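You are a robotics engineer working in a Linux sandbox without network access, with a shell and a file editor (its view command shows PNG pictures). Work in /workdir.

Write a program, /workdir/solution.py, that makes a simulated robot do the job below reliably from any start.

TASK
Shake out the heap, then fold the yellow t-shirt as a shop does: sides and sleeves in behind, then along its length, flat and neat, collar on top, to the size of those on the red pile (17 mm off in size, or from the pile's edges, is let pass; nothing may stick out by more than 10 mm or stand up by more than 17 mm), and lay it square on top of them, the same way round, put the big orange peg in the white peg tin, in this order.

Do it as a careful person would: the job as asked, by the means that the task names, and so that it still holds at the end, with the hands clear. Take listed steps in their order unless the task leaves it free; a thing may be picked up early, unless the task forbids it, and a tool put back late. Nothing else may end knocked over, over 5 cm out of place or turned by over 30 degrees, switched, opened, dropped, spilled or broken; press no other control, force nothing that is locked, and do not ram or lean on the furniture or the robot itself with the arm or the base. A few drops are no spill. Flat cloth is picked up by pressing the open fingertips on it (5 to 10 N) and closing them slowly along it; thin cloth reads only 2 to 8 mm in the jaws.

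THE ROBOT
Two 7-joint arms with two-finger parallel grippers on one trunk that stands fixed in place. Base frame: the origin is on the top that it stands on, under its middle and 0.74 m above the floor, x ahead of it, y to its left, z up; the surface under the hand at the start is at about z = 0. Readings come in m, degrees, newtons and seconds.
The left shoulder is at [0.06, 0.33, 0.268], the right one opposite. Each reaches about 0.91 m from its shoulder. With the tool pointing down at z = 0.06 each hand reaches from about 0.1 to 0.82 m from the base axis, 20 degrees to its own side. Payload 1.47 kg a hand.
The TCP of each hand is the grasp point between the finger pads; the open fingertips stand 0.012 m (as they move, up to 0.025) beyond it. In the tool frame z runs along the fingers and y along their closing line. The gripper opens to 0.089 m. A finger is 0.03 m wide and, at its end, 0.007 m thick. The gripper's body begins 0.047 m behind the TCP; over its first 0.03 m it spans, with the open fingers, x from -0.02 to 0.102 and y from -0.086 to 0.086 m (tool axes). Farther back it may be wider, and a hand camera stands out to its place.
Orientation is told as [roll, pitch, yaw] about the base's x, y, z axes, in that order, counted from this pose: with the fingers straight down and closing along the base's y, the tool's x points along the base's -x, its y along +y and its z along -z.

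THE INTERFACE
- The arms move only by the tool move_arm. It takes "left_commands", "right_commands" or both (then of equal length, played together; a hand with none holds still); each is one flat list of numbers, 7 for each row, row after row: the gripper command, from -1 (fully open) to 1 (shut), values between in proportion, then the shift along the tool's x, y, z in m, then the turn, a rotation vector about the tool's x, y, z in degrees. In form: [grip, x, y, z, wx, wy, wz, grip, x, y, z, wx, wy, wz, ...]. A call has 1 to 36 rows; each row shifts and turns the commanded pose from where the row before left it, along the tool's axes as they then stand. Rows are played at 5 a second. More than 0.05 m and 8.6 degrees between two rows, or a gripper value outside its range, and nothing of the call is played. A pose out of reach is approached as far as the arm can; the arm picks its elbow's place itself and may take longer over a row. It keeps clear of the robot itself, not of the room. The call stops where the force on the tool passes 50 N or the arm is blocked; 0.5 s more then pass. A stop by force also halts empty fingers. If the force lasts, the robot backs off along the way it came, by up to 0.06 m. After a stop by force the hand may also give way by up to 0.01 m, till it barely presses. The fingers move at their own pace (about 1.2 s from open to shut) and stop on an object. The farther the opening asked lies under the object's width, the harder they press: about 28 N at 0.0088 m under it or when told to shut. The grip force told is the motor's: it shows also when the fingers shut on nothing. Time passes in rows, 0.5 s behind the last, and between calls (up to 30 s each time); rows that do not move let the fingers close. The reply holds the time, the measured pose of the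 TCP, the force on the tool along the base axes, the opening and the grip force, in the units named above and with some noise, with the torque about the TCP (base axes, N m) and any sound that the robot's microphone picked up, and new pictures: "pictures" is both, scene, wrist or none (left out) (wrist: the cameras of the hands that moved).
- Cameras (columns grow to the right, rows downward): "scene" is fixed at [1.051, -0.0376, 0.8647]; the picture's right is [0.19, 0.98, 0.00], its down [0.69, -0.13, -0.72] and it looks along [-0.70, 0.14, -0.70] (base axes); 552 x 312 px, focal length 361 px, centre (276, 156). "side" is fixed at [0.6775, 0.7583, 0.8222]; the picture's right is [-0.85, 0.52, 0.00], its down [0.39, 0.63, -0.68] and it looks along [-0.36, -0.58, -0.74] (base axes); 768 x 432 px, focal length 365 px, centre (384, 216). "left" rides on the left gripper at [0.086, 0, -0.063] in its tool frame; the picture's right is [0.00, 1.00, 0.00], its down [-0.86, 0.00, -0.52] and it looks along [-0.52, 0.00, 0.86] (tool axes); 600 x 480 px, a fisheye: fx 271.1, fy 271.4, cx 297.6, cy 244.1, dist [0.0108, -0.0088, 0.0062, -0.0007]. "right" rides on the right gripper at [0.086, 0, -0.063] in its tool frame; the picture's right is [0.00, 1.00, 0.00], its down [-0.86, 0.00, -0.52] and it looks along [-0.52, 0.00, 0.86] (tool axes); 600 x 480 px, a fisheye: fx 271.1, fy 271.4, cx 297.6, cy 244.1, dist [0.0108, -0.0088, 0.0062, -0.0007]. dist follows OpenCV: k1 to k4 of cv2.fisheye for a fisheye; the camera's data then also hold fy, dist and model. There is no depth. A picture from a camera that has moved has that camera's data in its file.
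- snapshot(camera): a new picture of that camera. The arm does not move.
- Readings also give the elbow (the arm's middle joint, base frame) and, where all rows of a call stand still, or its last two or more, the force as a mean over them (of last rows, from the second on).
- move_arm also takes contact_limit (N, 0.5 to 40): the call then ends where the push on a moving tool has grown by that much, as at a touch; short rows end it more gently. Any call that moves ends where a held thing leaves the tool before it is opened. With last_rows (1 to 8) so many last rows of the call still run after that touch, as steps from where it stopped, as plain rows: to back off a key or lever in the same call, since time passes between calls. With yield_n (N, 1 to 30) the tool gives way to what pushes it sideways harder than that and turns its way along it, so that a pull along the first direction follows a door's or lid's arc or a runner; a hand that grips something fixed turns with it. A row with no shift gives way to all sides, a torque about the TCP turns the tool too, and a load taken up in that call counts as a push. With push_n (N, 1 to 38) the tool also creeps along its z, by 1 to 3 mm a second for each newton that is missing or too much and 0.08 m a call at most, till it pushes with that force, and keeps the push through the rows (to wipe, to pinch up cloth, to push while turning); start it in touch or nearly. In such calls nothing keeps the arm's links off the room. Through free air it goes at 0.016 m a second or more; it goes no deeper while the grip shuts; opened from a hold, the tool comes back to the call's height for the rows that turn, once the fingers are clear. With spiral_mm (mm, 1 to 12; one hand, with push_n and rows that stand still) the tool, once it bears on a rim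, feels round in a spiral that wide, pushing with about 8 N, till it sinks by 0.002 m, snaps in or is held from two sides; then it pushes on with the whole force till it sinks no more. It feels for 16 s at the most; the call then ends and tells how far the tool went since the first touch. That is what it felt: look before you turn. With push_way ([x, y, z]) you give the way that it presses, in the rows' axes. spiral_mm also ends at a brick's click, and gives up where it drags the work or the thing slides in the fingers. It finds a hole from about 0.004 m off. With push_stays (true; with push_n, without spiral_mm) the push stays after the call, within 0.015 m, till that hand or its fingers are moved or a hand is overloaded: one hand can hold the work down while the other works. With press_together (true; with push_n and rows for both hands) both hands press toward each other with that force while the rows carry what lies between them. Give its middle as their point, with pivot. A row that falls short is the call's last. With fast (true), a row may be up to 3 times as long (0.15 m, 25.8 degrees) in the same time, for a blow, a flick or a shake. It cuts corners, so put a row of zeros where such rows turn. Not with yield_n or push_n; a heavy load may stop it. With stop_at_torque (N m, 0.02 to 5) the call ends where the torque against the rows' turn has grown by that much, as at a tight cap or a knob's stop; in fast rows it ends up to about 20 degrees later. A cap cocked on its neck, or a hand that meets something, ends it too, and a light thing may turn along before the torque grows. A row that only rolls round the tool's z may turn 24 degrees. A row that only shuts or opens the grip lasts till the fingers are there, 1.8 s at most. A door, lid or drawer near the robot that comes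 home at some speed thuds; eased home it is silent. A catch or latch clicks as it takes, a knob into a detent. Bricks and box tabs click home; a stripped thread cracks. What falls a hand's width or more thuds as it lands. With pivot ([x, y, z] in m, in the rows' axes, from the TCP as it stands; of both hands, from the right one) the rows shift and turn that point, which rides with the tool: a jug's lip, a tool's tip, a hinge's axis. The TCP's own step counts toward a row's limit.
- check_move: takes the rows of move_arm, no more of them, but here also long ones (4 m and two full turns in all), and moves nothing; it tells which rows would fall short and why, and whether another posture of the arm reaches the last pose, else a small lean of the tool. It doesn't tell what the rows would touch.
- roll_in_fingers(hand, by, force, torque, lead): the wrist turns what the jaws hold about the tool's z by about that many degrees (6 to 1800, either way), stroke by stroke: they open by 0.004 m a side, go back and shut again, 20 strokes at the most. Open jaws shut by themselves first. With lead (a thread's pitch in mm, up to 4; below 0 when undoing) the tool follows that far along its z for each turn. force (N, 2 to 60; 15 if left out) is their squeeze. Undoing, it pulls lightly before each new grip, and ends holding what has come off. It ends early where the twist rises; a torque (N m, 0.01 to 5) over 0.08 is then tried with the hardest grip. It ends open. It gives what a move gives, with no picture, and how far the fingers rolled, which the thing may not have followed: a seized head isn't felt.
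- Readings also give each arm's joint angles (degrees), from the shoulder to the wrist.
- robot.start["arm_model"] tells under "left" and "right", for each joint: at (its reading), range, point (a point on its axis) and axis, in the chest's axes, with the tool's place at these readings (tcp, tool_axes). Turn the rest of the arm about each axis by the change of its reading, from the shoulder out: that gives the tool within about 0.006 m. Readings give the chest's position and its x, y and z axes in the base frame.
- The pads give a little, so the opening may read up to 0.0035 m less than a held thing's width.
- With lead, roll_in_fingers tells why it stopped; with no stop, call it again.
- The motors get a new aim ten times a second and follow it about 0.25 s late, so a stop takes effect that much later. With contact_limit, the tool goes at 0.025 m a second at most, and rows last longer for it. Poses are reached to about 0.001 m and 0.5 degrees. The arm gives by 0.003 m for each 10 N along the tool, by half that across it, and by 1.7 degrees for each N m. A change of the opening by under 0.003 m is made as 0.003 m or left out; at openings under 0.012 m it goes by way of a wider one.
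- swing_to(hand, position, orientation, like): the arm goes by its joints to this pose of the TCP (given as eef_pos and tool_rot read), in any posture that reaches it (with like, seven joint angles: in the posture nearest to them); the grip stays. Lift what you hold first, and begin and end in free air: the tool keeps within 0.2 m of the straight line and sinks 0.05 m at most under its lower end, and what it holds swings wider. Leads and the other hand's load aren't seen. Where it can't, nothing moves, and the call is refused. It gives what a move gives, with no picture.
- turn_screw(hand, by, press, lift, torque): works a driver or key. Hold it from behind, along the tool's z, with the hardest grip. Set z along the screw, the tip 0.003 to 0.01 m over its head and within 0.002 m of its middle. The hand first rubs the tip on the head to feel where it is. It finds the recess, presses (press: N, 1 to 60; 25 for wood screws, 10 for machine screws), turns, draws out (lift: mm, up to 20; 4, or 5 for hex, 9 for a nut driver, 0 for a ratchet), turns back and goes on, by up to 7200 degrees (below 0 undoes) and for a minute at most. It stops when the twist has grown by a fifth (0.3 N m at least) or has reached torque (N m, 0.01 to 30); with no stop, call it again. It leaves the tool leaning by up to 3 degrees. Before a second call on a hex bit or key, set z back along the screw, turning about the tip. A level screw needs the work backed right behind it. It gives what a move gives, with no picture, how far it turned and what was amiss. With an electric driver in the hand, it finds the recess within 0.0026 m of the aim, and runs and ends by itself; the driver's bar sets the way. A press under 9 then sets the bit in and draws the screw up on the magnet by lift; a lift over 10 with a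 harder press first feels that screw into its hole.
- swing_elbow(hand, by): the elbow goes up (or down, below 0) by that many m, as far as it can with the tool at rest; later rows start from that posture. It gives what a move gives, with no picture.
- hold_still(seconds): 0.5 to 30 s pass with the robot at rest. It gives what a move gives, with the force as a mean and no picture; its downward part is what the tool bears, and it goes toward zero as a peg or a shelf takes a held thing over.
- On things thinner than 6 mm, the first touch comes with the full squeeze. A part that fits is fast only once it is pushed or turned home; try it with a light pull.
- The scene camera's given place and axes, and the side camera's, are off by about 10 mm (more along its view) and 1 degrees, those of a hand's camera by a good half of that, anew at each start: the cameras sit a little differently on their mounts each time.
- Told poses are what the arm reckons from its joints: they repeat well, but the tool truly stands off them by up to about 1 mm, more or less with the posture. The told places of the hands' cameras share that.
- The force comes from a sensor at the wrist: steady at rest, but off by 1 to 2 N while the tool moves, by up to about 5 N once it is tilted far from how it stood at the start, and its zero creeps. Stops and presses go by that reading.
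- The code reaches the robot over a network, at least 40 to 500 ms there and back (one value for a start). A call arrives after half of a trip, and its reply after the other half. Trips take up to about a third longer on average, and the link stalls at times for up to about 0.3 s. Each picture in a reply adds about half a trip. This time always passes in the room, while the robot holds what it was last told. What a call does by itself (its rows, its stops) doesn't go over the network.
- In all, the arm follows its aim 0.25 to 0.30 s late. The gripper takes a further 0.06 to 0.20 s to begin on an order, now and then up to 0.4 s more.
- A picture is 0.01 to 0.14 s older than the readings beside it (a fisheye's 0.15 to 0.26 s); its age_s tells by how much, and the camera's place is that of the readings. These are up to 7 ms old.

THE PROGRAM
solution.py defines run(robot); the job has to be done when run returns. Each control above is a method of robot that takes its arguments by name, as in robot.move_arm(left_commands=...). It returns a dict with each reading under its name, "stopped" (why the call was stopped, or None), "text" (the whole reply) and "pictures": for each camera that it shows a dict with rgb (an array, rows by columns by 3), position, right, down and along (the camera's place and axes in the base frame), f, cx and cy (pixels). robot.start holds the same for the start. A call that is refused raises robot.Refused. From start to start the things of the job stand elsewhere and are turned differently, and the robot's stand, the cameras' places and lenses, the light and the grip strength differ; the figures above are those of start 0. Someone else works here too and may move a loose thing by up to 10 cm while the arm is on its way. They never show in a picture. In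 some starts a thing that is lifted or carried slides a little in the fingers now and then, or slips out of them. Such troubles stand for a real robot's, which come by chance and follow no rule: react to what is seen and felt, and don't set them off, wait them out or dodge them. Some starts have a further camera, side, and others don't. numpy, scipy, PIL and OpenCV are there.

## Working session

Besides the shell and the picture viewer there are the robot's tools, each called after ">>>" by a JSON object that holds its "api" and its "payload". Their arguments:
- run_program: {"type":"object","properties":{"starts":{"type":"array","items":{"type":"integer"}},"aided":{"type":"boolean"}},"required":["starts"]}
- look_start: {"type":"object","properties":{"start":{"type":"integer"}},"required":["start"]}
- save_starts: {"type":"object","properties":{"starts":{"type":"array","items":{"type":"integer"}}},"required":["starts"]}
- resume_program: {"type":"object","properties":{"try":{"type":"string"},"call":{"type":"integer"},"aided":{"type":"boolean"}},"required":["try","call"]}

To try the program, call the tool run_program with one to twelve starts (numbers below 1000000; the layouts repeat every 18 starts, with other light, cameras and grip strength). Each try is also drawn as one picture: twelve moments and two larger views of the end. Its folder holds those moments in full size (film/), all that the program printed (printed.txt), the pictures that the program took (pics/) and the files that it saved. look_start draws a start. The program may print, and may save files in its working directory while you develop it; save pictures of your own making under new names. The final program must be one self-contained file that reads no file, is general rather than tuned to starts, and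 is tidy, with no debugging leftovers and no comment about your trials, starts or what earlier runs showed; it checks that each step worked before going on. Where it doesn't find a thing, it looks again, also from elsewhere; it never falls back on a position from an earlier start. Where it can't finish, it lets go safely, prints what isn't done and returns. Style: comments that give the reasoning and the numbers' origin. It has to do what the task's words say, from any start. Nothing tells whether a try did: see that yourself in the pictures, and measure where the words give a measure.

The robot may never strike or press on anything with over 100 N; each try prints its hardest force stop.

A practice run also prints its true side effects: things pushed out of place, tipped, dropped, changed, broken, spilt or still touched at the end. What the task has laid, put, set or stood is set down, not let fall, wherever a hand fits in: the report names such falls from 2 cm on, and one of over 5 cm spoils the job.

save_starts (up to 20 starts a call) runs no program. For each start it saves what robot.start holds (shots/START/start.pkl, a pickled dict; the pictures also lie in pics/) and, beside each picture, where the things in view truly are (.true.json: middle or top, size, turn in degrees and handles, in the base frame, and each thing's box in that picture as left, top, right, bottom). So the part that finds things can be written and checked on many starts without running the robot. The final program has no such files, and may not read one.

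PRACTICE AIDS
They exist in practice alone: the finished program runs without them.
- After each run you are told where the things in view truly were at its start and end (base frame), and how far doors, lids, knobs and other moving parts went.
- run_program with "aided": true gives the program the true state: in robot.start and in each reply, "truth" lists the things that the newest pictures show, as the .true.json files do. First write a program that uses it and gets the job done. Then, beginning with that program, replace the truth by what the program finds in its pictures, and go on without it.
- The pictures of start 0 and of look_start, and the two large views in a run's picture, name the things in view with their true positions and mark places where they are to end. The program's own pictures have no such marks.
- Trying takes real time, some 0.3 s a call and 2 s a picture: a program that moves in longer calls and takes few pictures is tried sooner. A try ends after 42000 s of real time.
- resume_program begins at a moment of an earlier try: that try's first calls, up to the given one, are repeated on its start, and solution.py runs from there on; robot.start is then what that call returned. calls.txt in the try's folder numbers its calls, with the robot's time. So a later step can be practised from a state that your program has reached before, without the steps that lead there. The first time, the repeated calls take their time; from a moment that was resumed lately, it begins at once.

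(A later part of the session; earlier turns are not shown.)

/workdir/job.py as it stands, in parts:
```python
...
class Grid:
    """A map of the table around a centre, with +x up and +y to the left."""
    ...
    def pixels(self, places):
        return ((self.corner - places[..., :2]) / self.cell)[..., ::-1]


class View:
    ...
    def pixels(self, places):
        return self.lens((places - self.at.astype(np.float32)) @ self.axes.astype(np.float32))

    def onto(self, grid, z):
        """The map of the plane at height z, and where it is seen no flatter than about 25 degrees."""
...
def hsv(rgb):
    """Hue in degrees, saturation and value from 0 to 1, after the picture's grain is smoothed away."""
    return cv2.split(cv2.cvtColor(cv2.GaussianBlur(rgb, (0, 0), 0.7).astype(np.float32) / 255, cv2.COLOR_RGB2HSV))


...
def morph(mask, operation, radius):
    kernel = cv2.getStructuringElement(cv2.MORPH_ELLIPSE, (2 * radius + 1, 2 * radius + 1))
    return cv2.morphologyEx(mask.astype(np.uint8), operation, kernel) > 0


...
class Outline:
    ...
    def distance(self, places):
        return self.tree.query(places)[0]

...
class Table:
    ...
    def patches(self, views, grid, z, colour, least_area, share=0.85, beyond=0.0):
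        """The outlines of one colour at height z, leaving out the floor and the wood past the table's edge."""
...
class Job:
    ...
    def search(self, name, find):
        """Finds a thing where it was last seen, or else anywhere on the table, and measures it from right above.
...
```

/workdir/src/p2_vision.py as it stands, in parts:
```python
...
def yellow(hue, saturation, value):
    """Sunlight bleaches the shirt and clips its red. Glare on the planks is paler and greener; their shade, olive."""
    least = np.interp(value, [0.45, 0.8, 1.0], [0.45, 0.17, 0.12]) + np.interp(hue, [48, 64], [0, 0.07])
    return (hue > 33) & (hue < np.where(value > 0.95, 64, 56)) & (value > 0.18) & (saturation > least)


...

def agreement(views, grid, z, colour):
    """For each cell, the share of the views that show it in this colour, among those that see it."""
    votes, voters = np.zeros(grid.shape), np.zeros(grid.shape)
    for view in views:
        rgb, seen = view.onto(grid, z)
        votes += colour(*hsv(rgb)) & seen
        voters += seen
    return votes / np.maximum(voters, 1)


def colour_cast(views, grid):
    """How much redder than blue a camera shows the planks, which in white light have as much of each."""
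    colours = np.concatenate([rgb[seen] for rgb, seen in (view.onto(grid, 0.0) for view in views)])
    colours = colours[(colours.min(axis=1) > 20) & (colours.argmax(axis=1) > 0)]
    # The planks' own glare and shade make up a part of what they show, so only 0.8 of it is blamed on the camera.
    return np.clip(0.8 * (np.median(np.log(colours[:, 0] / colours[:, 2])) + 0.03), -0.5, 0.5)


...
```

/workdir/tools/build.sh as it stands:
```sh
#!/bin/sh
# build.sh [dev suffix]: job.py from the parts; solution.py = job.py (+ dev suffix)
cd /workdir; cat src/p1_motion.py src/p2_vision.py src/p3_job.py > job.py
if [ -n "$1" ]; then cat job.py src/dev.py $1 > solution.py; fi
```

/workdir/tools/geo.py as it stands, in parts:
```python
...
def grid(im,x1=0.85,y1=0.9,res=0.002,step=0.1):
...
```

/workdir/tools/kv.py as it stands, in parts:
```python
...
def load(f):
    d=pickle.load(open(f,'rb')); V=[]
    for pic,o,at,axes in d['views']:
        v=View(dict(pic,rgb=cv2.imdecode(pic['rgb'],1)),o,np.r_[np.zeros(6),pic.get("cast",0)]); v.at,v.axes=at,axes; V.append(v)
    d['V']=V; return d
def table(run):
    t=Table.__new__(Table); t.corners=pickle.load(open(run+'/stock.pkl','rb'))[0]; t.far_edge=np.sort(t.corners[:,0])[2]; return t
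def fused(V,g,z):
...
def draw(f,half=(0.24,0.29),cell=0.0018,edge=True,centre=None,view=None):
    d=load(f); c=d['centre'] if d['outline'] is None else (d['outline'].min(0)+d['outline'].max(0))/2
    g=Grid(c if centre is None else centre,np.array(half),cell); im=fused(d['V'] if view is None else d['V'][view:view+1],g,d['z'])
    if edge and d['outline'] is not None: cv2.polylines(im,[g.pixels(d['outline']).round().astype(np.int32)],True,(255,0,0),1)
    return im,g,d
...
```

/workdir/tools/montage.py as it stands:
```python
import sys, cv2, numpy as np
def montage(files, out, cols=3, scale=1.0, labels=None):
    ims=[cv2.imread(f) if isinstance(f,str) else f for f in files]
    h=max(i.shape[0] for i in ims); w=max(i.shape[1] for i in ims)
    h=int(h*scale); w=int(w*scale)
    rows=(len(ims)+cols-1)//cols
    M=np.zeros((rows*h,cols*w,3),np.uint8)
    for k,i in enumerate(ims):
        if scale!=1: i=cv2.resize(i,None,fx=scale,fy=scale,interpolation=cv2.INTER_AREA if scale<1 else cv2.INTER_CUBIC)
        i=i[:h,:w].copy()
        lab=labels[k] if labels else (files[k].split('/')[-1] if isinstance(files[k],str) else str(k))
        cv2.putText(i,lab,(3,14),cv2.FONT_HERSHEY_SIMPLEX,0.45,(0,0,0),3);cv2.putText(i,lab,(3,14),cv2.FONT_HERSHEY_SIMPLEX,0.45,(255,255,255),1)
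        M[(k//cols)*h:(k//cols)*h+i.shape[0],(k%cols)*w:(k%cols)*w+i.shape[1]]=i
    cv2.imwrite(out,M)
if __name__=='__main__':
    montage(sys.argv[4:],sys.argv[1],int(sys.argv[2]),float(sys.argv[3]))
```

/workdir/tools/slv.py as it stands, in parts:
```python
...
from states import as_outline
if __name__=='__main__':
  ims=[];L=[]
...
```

```bash
cd /workdir/tools; cat > pale.py <<'E'
from kv import *
import job
from multiprocessing import Pool
def y2(hue,saturation,value):
    least = np.interp(value, [0.45, 0.8], [0.45, 0.17]) + np.interp(hue, [48, 64], [0, 0.07])
    return (hue > 33) & np.where(value > 0.95, (hue < 70) & (saturation > 0.05), (hue < 56) & (value > 0.18) & (saturation > least))
def ag2(views, grid, z, colour):
    votes, voters = np.zeros(grid.shape), np.zeros(grid.shape)
    for view in views:
        rgb, seen = view.onto(grid, z); h,s,v=hsv(rgb)
        w = seen * np.where((v > 0.95) & (s < 0.2) & ((h<70)|(s<0.05)), 0.05, 1)
        votes += colour(h,s,v) * w
        voters += w
    return votes / np.maximum(voters, 0.01)
ag1=job.agreement
def one(f):
    try:
        d=load(f); t=table(os.path.dirname(f)); g=Grid(d['centre'],np.array([.36,.42]),.0015)
    except Exception as e: return None
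    pale=max(((lambda h,s,v:((v>.95)&(s<.25)))(*hsv(v.rgb[:400]))).mean() for v in d['V'])
    if pale<0.002: return (f,0,pale,None,None)
    job.agreement=ag1; a=t.patches(d['V'],g,d['z'],yellow,.008,beyond=-.004)
    job.agreement=ag2; b=t.patches(d['V'],g,d['z'],y2,.008,beyond=-.004)
    if not a or not b: return (f,1 if (a or b) else 0,pale,a[0].points if a else None,b[0].points if b else None)
    a,b=a[0],b[0]; h=max(a.distance(b.points).max(),b.distance(a.points).max())
    return (f,h,pale,a.points,b.points)
if __name__=='__main__':
    F=[f for f in sorted(glob.glob('/workdir/runs/0*/k*.pkl')) if re.search('spread|find_flat|fold_|carry|square',f) and os.path.exists(os.path.dirname(f)+'/stock.pkl')]
    print(len(F))
    with Pool(2) as p: R=[r for r in p.map(one,F,20) if r]
    pickle.dump(R,open('/workdir/view/pale.pkl','wb'))
    import collections
    print(len(R),sum(r[2]>=.002 for r in R)); print(collections.Counter(r[0].split('/')[3] for r in R if r[1]>.005))
E
time python3 pale.py
```

```text
1073
1073 863
Counter({'026_start212': 24, '023_start119': 7, '026_start119': 7, '026_start215': 7, '023_start117': 6, '023_start121': 6, '013_start9': 4, '022_start15': 4, '026_start208': 4, '020_start0': 3, '013_start14': 2, '013_start15': 2, '014_start0': 2, '022_start10': 2, '013_start0': 1, '017_start0': 1, '017_start15': 1, '017_start2': 1, '017_start9': 1, '020_start10': 1, '020_start9': 1, '022_start0': 1, '022_start12': 1, '023_start114': 1, '023_start124': 1})
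real	1m0.556s
user	1m26.578s
sys	0m29.950s
```

```bash
cd /workdir/tools; cat > pale2.py <<'E'
from kv import *
R=[r for r in pickle.load(open('/workdir/view/pale.pkl','rb')) if r[1]>.005]
R=[r for r in R if 'start212' not in r[0]]+[r for r in R if 'start212' in r[0]][1:12]
a,b=int(sys.argv[1]),int(sys.argv[2]); print(len(R))
ims=[];L=[]
for f,h,p,A,B in R[a:b]:
    im,g,_=draw(f,edge=False,cell=.0022)
    for o,c in ((A,(255,0,0)),(B,(0,0,255))):
        if o is not None: cv2.polylines(im,[g.pixels(o).round().astype(np.int32)],True,c,1)
    ims.append(im); L.append(f.split('runs/')[1][:-4].replace('start','')+' %.0f'%(h*1e3))
montage(ims,'/workdir/view/'+sys.argv[3],7,1.0,L)
E
python3 pale2.py 0 35 a.png; python3 pale2.py 35 70 b.png
```

```text
78
78
```

View /workdir/view/a.png

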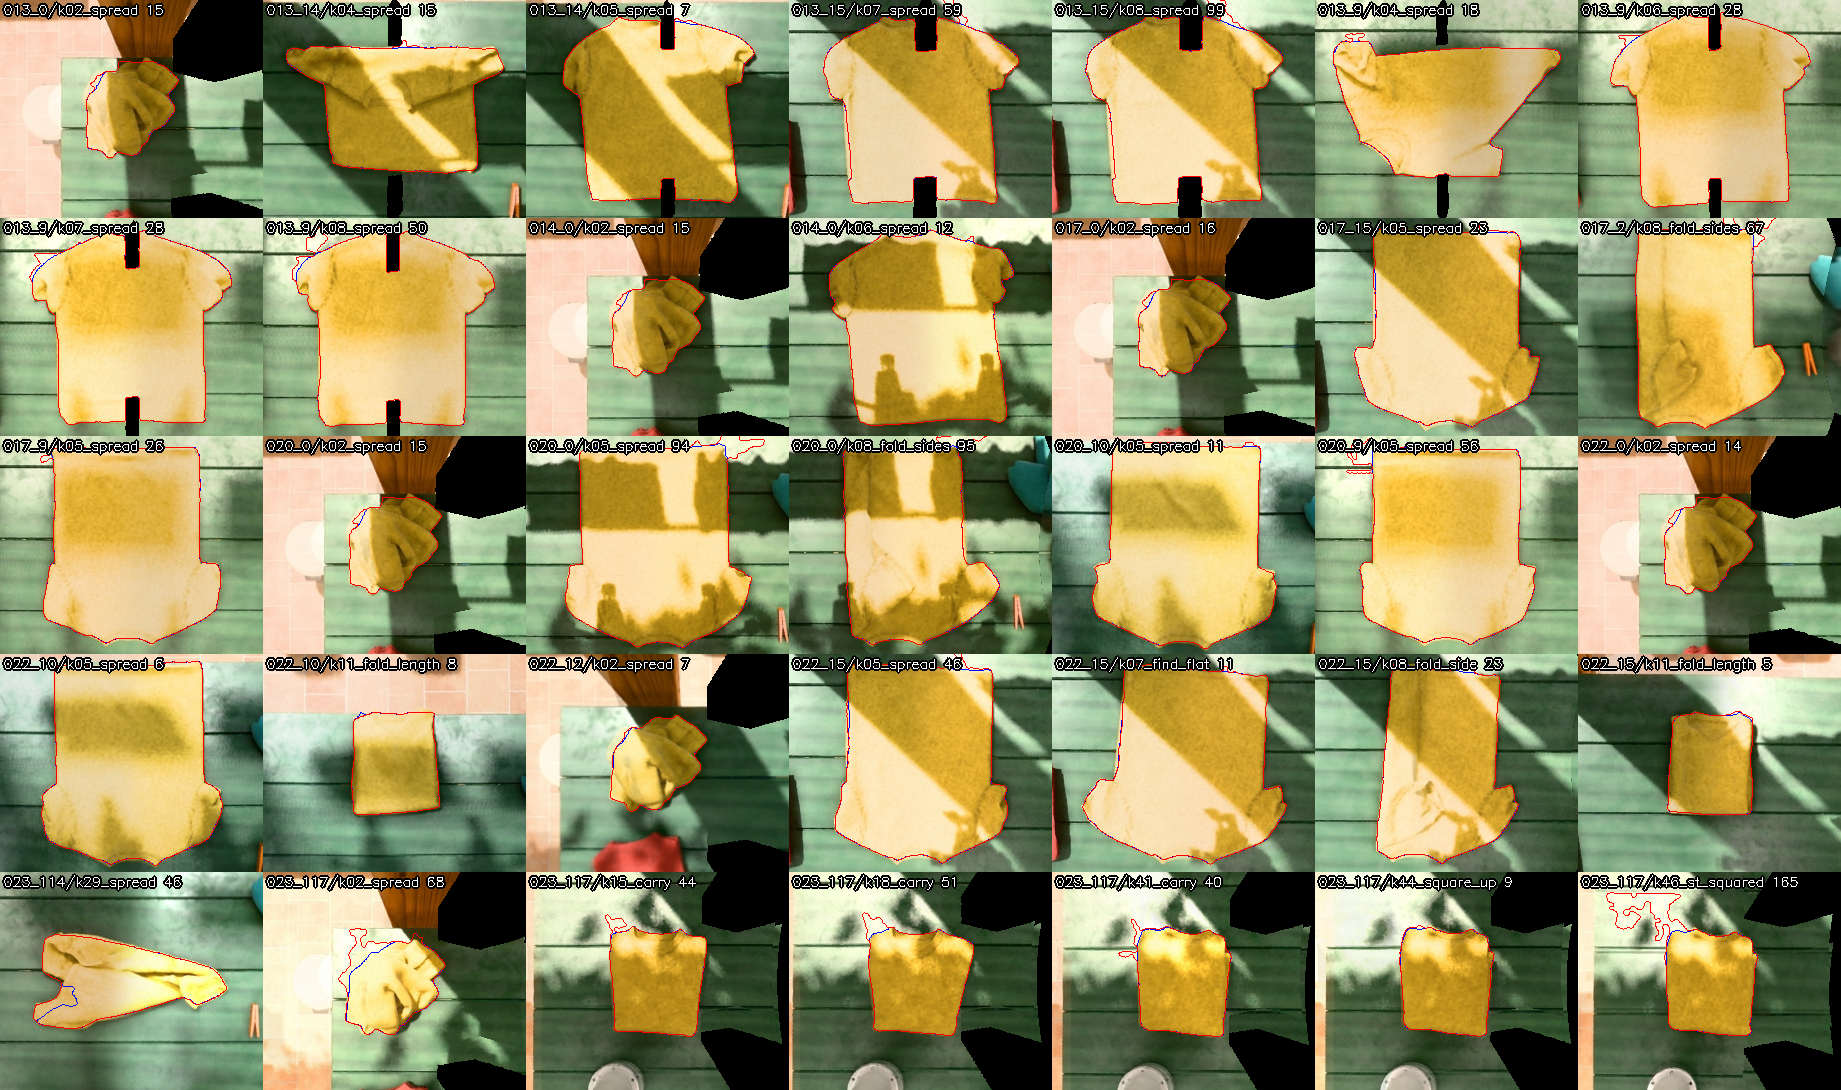

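View /workdir/view/b.png

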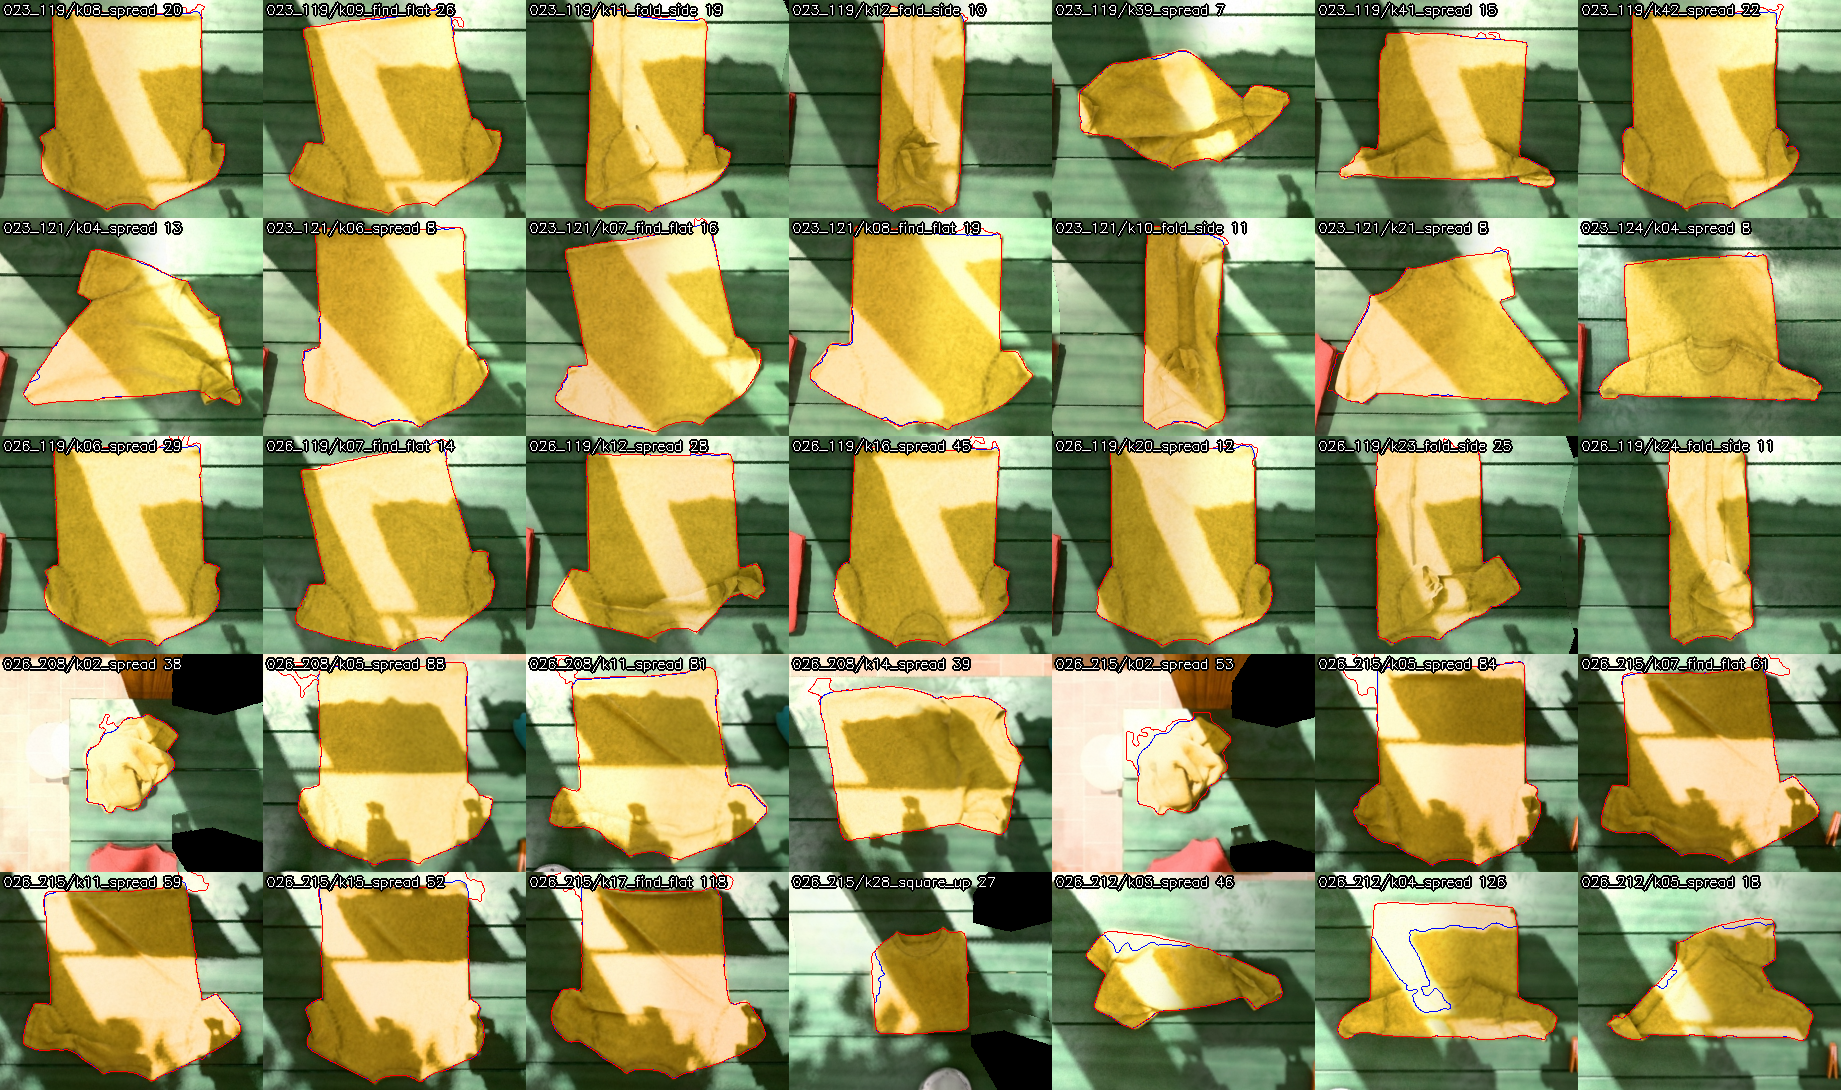

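```bash
cd /workdir/tools; cat > pale3.py <<'E'
from kv import *
R=[r for r in pickle.load(open('/workdir/view/pale.pkl','rb')) if r[1]>.012]
seen_runs={}
for f,h,p,A,B in R:
    run=f.split('/')[3]; seen_runs[run]=seen_runs.get(run,0)+1
    if seen_runs[run]>(6 if '212' in run else 2): continue
    d=load(f); g=Grid(d['centre'],np.array([.36,.42]),.0015)
    M=[]
    for P in (A,B):
        m=np.zeros(g.shape,np.uint8); cv2.fillPoly(m,[g.pixels(P).round().astype(np.int32)],1); M.append(m>0)
    extra=morph(M[1]&~M[0],cv2.MORPH_ERODE,1)
    s=f.split('runs/')[1][:-4]+' n=%d'%extra.sum()
    for v in d['V']:
        rgb,seen=v.onto(g,d['z']); e=extra&seen
        raw=v.rgb[:400]; white=(raw.min(-1)>=250).mean()
        s+='  | '+(str(np.median(rgb[e],0).astype(int)) if e.sum()>10 else '     -       ')+' white %.3f top %s'%(white,np.percentile(raw.reshape(-1,3),99.5,axis=0).astype(int))
    print(s)
E
python3 pale3.py
```

```text
013_start0/k02_spread n=111  | [250 251 226] white 0.000 top [255 249 233]  | [254 229 186] white 0.000 top [255 241 216]
013_start14/k04_spread n=57  |      -        white 0.020 top [255 255 255]  | [254 255 240] white 0.003 top [255 255 250]
013_start15/k07_spread n=507  |      -        white 0.000 top [242 242 235]  | [245 246 228] white 0.000 top [255 247 226]
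013_start15/k08_spread n=1313  |      -        white 0.002 top [255 254 247]  | [253 254 236] white 0.000 top [255 255 236]
013_start9/k04_spread n=152  | [245 247 217] white 0.000 top [255 253 226]  |      -        white 0.000 top [221 215 198]
013_start9/k06_spread n=169  | [243 244 215] white 0.000 top [255 250 224]  |      -        white 0.000 top [233 227 208]
014_start0/k02_spread n=116  | [251 251 227] white 0.000 top [255 249 233]  | [254 229 186] white 0.000 top [255 241 215]
017_start0/k02_spread n=122  | [250 251 225] white 0.000 top [255 250 233]  | [254 229 186] white 0.000 top [255 241 215]
017_start15/k05_spread n=125  |      -        white 0.001 top [253 249 237]  | [252 254 233] white 0.000 top [255 253 234]
017_start2/k08_fold_sides n=1424  |      -        white 0.000 top [247 237 218]  | [253 253 222] white 0.000 top [255 254 232]
017_start9/k05_spread n=96  | [243 243 218] white 0.000 top [254 243 218]  |      -        white 0.000 top [240 234 211]
020_start0/k02_spread n=127  | [249 250 225] white 0.000 top [255 249 233]  | [254 237 194] white 0.000 top [255 249 223]
020_start0/k05_spread n=1990  |      -        white 0.000 top [255 246 225]  | [247 250 214] white 0.000 top [255 251 216]
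020_start9/k05_spread n=1155  | [253 254 226] white 0.001 top [255 255 237]  |      -        white 0.000 top [249 243 219]
022_start0/k02_spread n=126  | [251 251 226] white 0.000 top [255 250 233]  | [254 229 186] white 0.000 top [255 241 215]
022_start15/k05_spread n=336  | [251 227 169] white 0.001 top [255 254 242]  | [253 254 235] white 0.001 top [255 255 241]
022_start15/k08_fold_side n=175  |      -        white 0.002 top [255 254 243]  | [249 251 231] white 0.000 top [255 252 233]
023_start114/k29_spread n=1106  | [225 184 112] white 0.000 top [234 210 189]  | [254 255 220] white 0.013 top [255 255 254]
023_start117/k02_spread n=1563  | [254 254 228] white 0.017 top [255 255 254]  | [254 253 214] white 0.000 top [255 255 237]
023_start117/k15_carry n=335  | [252 253 222] white 0.000 top [255 255 225]  | [250 252 220] white 0.000 top [255 255 222]
023_start119/k08_spread n=290  | [243 227 167] white 0.000 top [253 245 232]  | [254 254 235] white 0.010 top [255 255 253]
023_start119/k09_find_flat n=125  |      -        white 0.014 top [255 255 253]  | [254 255 237] white 0.014 top [255 255 254]
023_start121/k04_spread n=59  | [254 229 180] white 0.000 top [255 250 230]  | [253 255 209] white 0.012 top [255 255 254]
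023_start121/k07_find_flat n=96  |      -        white 0.000 top [251 231 216]  | [254 255 234] white 0.004 top [255 255 249]
026_start119/k06_spread n=329  |      -        white 0.009 top [255 255 254]  | [254 254 236] white 0.004 top [255 255 248]
026_start119/k07_find_flat n=110  |      -        white 0.018 top [255 255 255]  | [253 254 238] white 0.005 top [255 255 251]
026_start208/k02_spread n=278  | [253 254 230] white 0.017 top [255 255 255]  | [254 254 232] white 0.001 top [255 255 245]
026_start208/k05_spread n=872  | [253 254 236] white 0.003 top [255 255 247]  |      -        white 0.000 top [255 240 218]
026_start212/k02_spread n=4136  | [254 254 230] white 0.035 top [255 255 255]  | [253 254 221] white 0.026 top [255 255 255]
026_start212/k03_spread n=1423  | [254 254 223] white 0.022 top [255 255 255]  | [210 191 154] white 0.000 top [212 212 203]
026_start212/k04_spread n=11741  | [254 254 227] white 0.043 top [255 255 255]  | [239 211 167] white 0.000 top [243 236 218]
026_start212/k05_spread n=620  | [254 254 221] white 0.021 top [255 255 255]  | [229 203 155] white 0.000 top [234 229 212]
026_start212/k06_spread n=9870  | [254 254 221] white 0.025 top [255 255 255]  | [222 199 158] white 0.000 top [226 222 207]
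026_start212/k07_spread n=1527  | [254 254 214] white 0.018 top [255 255 255]  | [228 202 158] white 0.000 top [232 227 212]
026_start215/k02_spread n=1217  | [254 255 232] white 0.001 top [255 255 245]  | [254 254 226] white 0.002 top [255 255 246]
026_start215/k05_spread n=2232  | [254 255 236] white 0.000 top [255 255 240]  |      -        white 0.000 top [255 240 219]
```

```bash
cd /workdir; cp -r src old/src_026; python3 - <<'E'
import re
p='src/p2_vision.py'; s=open(p).read()
old=s[s.index('def agreement('):s.index('def colour_cast(')]
new='''def bleached(colours, shirt):
    """Where an overexposed view shows the sunlit shirt as cream, which in other views is the colour of glare.

    How pale it shows it is learnt at the `shirt` cells, which some view shows plainly yellow.
    """
    hue, saturation, value = colours
    cream = (hue > 33) & (hue < 70) & (saturation > 0.05) & (value > 0.95)
    known = saturation[cream & shirt]
    return cream & (saturation > (0.75 * np.percentile(known, 20) if known.size > 200 else 1))


def agreement(views, grid, z, colour):
    """For each cell, the share of the views that show it in this colour, among those that see it."""
    maps, seen = zip(*(view.onto(grid, z) for view in views))
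    maps, seen = [hsv(rgb) for rgb in maps], np.array(seen)
    votes = np.array([colour(*colours) for colours in maps]) & seen
    if colour is yellow:
        shirt = morph(votes.any(axis=0), cv2.MORPH_ERODE, 7)
        votes |= np.array([bleached(colours, shirt & part) for colours, part in zip(maps, seen)]) & seen
    return votes.sum(axis=0) / np.maximum(seen.sum(axis=0), 1)


'''
s=s.replace(old,new); open(p,'w').write(s)
E
sh tools/build.sh; cd tools; python3 - <<'E'
s=open('pale.py').read()
s=s.replace("job.agreement=ag1; a=t.patches(d['V'],g,d['z'],yellow,.008,beyond=-.004)","a=t.patches(d['V'],g,d['z'],lambda *c: yellow(*c),.008,beyond=-.004)")
s=s.replace("job.agreement=ag2; b=t.patches(d['V'],g,d['z'],y2,.008,beyond=-.004)","b=t.patches(d['V'],g,d['z'],yellow,.008,beyond=-.004)")
open('pale.py','w').write(s)
E
python3 pale.py; sed -i 's/\[1:12\]/[0:25]/' pale2.py; python3 pale2.py 0 42 a.png
```

```text
1073
1073 863
Counter({'026_start212': 21, '023_start121': 2, '023_start114': 1, '023_start117': 1, '026_start208': 1, '026_start215': 1})
27
```

View /workdir/view/a.png

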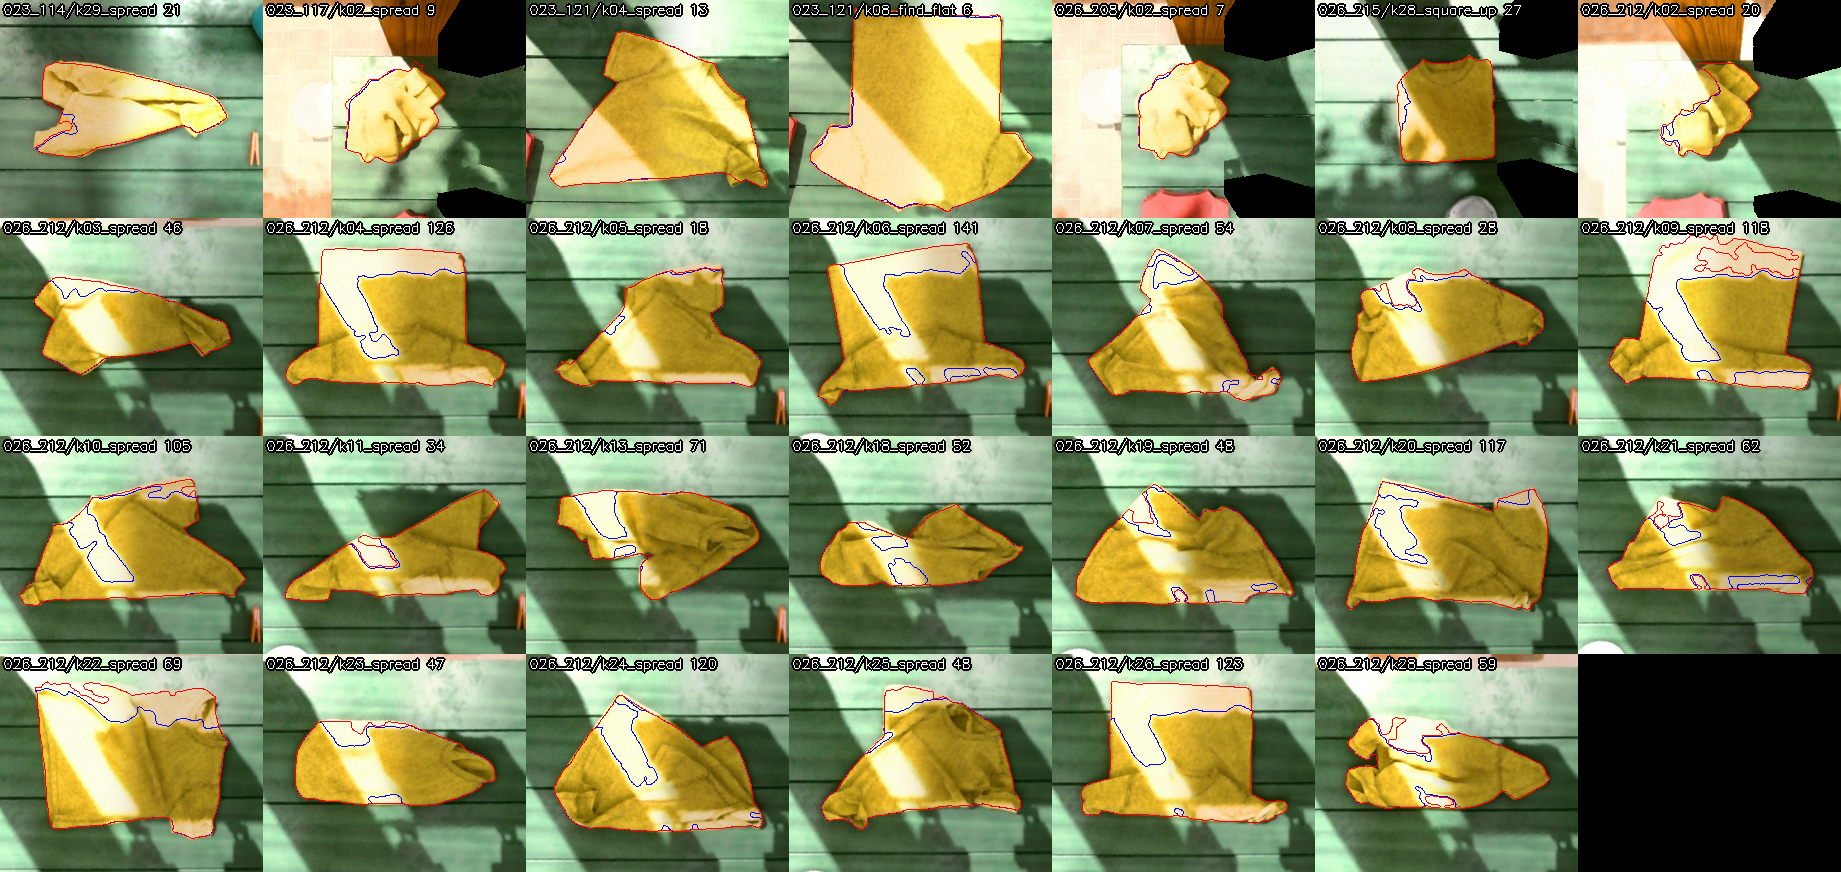

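```bash
cd /workdir/tools; cat > t1.py <<'E'
from kv import *
R=[r for r in pickle.load(open('/workdir/view/pale.pkl','rb')) if r[1]>.005]
for f,h,p,A,B in R:
    d=load(f); g=Grid(d['centre'],np.array([.36,.42]),.0015)
    m=np.zeros(g.shape,np.uint8); cv2.fillPoly(m,[g.pixels(B).round().astype(np.int32)],1)
    hole=morph(morph(m,cv2.MORPH_CLOSE,25)&~(m>0),cv2.MORPH_ERODE,2)
    s=f.split('runs/')[1][:-4]
    maps=[(hsv(r),r,se) for r,se in (v.onto(g,d['z']) for v in d['V'])]
    bright=np.all([(c[2]>.8)|~se for c,r,se in maps],0)&hole
    s+=' n=%d'%bright.sum()
    if bright.sum()<40: continue
    for c,rgb,seen in maps:
        e=bright&seen
        s+='  | '+(str(np.median(rgb[e],0).astype(int))+' h %s s %s'%(np.percentile(c[0][e],[10,50,90]).round(),np.percentile(c[1][e],[10,50,90]).round(2)) if e.sum()>10 else '     -       ')
    print(s)
E
python3 t1.py
```

```text
023_start114/k29_spread n=136  | [225 182 106] h [38. 38. 39.] s [0.48 0.53 0.58]  | [255 255 227] h [56. 60. 64.] s [0.09 0.11 0.12]
026_start212/k08_spread n=521  | [254 254 232] h [58. 60. 64.] s [0.07 0.09 0.11]  | [224 200 158] h [37. 38. 42.] s [0.26 0.3  0.46]
026_start212/k09_spread n=2908  | [254 254 243] h [55. 60. 66.] s [0.04 0.05 0.06]  | [238 212 170] h [36. 37. 38.] s [0.27 0.29 0.3 ]
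026_start212/k10_spread n=67  | [253 255 229] h [59. 62. 66.] s [0.09 0.1  0.11]  | [218 195 150] h [38. 39. 40.] s [0.28 0.31 0.33]
026_start212/k11_spread n=988  | [254 254 225] h [58. 60. 62.] s [0.1  0.11 0.12]  | [226 202 163] h [36. 37. 40.] s [0.26 0.28 0.43]
026_start212/k19_spread n=596  | [254 254 227] h [58. 62. 64.] s [0.09 0.11 0.12]  | [223 198 156] h [36. 38. 40.] s [0.28 0.3  0.35]
026_start212/k22_spread n=219  | [254 254 240] h [60. 60. 64.] s [0.05 0.06 0.06]  | [228 204 165] h [37. 37. 38.] s [0.25 0.28 0.33]
026_start212/k23_spread n=96  | [254 255 228] h [58. 62. 64.] s [0.09 0.11 0.11]  | [248 215 157] h [35. 38. 42.] s [0.27 0.37 0.64]
026_start212/k28_spread n=1184  | [254 254 235] h [57. 60. 65.] s [0.05 0.08 0.1 ]  | [229 204 162] h [36. 38. 40.] s [0.25 0.3  0.43]
```

```bash
cd /workdir; python3 - <<'E'
p='src/p2_vision.py'; s=open(p).read()
old=s[s.index('def bleached('):s.index('def colour_cast(')]
new='''def bleached(colours, seen, plain):
    """Where an overexposed view shows the sunlit shirt as cream or white, which are also the colours of glare.

    That is so at the cells which another view shows `plain` yellow, and these tell how pale it may be elsewhere.
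    """
    hue, saturation, value = colours
    clipped = seen & (value > 0.95) & ((hue > 33) & (hue < 70) | (saturation < 0.04))
    known = saturation[clipped & morph(plain, cv2.MORPH_ERODE, 4)]
    palest = max(0.04, 0.75 * np.percentile(known, 20)) if known.size > 200 else 1
    return clipped & (plain | (saturation > palest))


def agreement(views, grid, z, colour):
    """For each cell, the share of the views that show it in this colour, among those that see it."""
    maps, seen = zip(*(view.onto(grid, z) for view in views))
    maps = [hsv(rgb) for rgb in maps]
    votes = np.array([colour(*colours) & part for colours, part in zip(maps, seen)])
    if colour is yellow:
        votes |= [bleached(colours, part, votes.any(axis=0)) for colours, part in zip(maps, seen)]
    return votes.sum(axis=0) / np.maximum(np.sum(seen, axis=0), 1)


'''
s=s.replace(old,new); open(p,'w').write(s)
E
sh tools/build.sh; cd tools; python3 pale.py; python3 pale2.py 0 49 a.png
```

```text
1073
1073 863
Counter({'026_start212': 24, '023_start119': 3, '023_start121': 3, '013_start9': 2, '022_start15': 2, '026_start215': 2, '013_start0': 1, '014_start0': 1, '017_start0': 1, '020_start0': 1, '022_start0': 1, '022_start12': 1, '022_start14': 1, '023_start114': 1, '023_start117': 1, '026_start119': 1, '026_start208': 1})
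47
```

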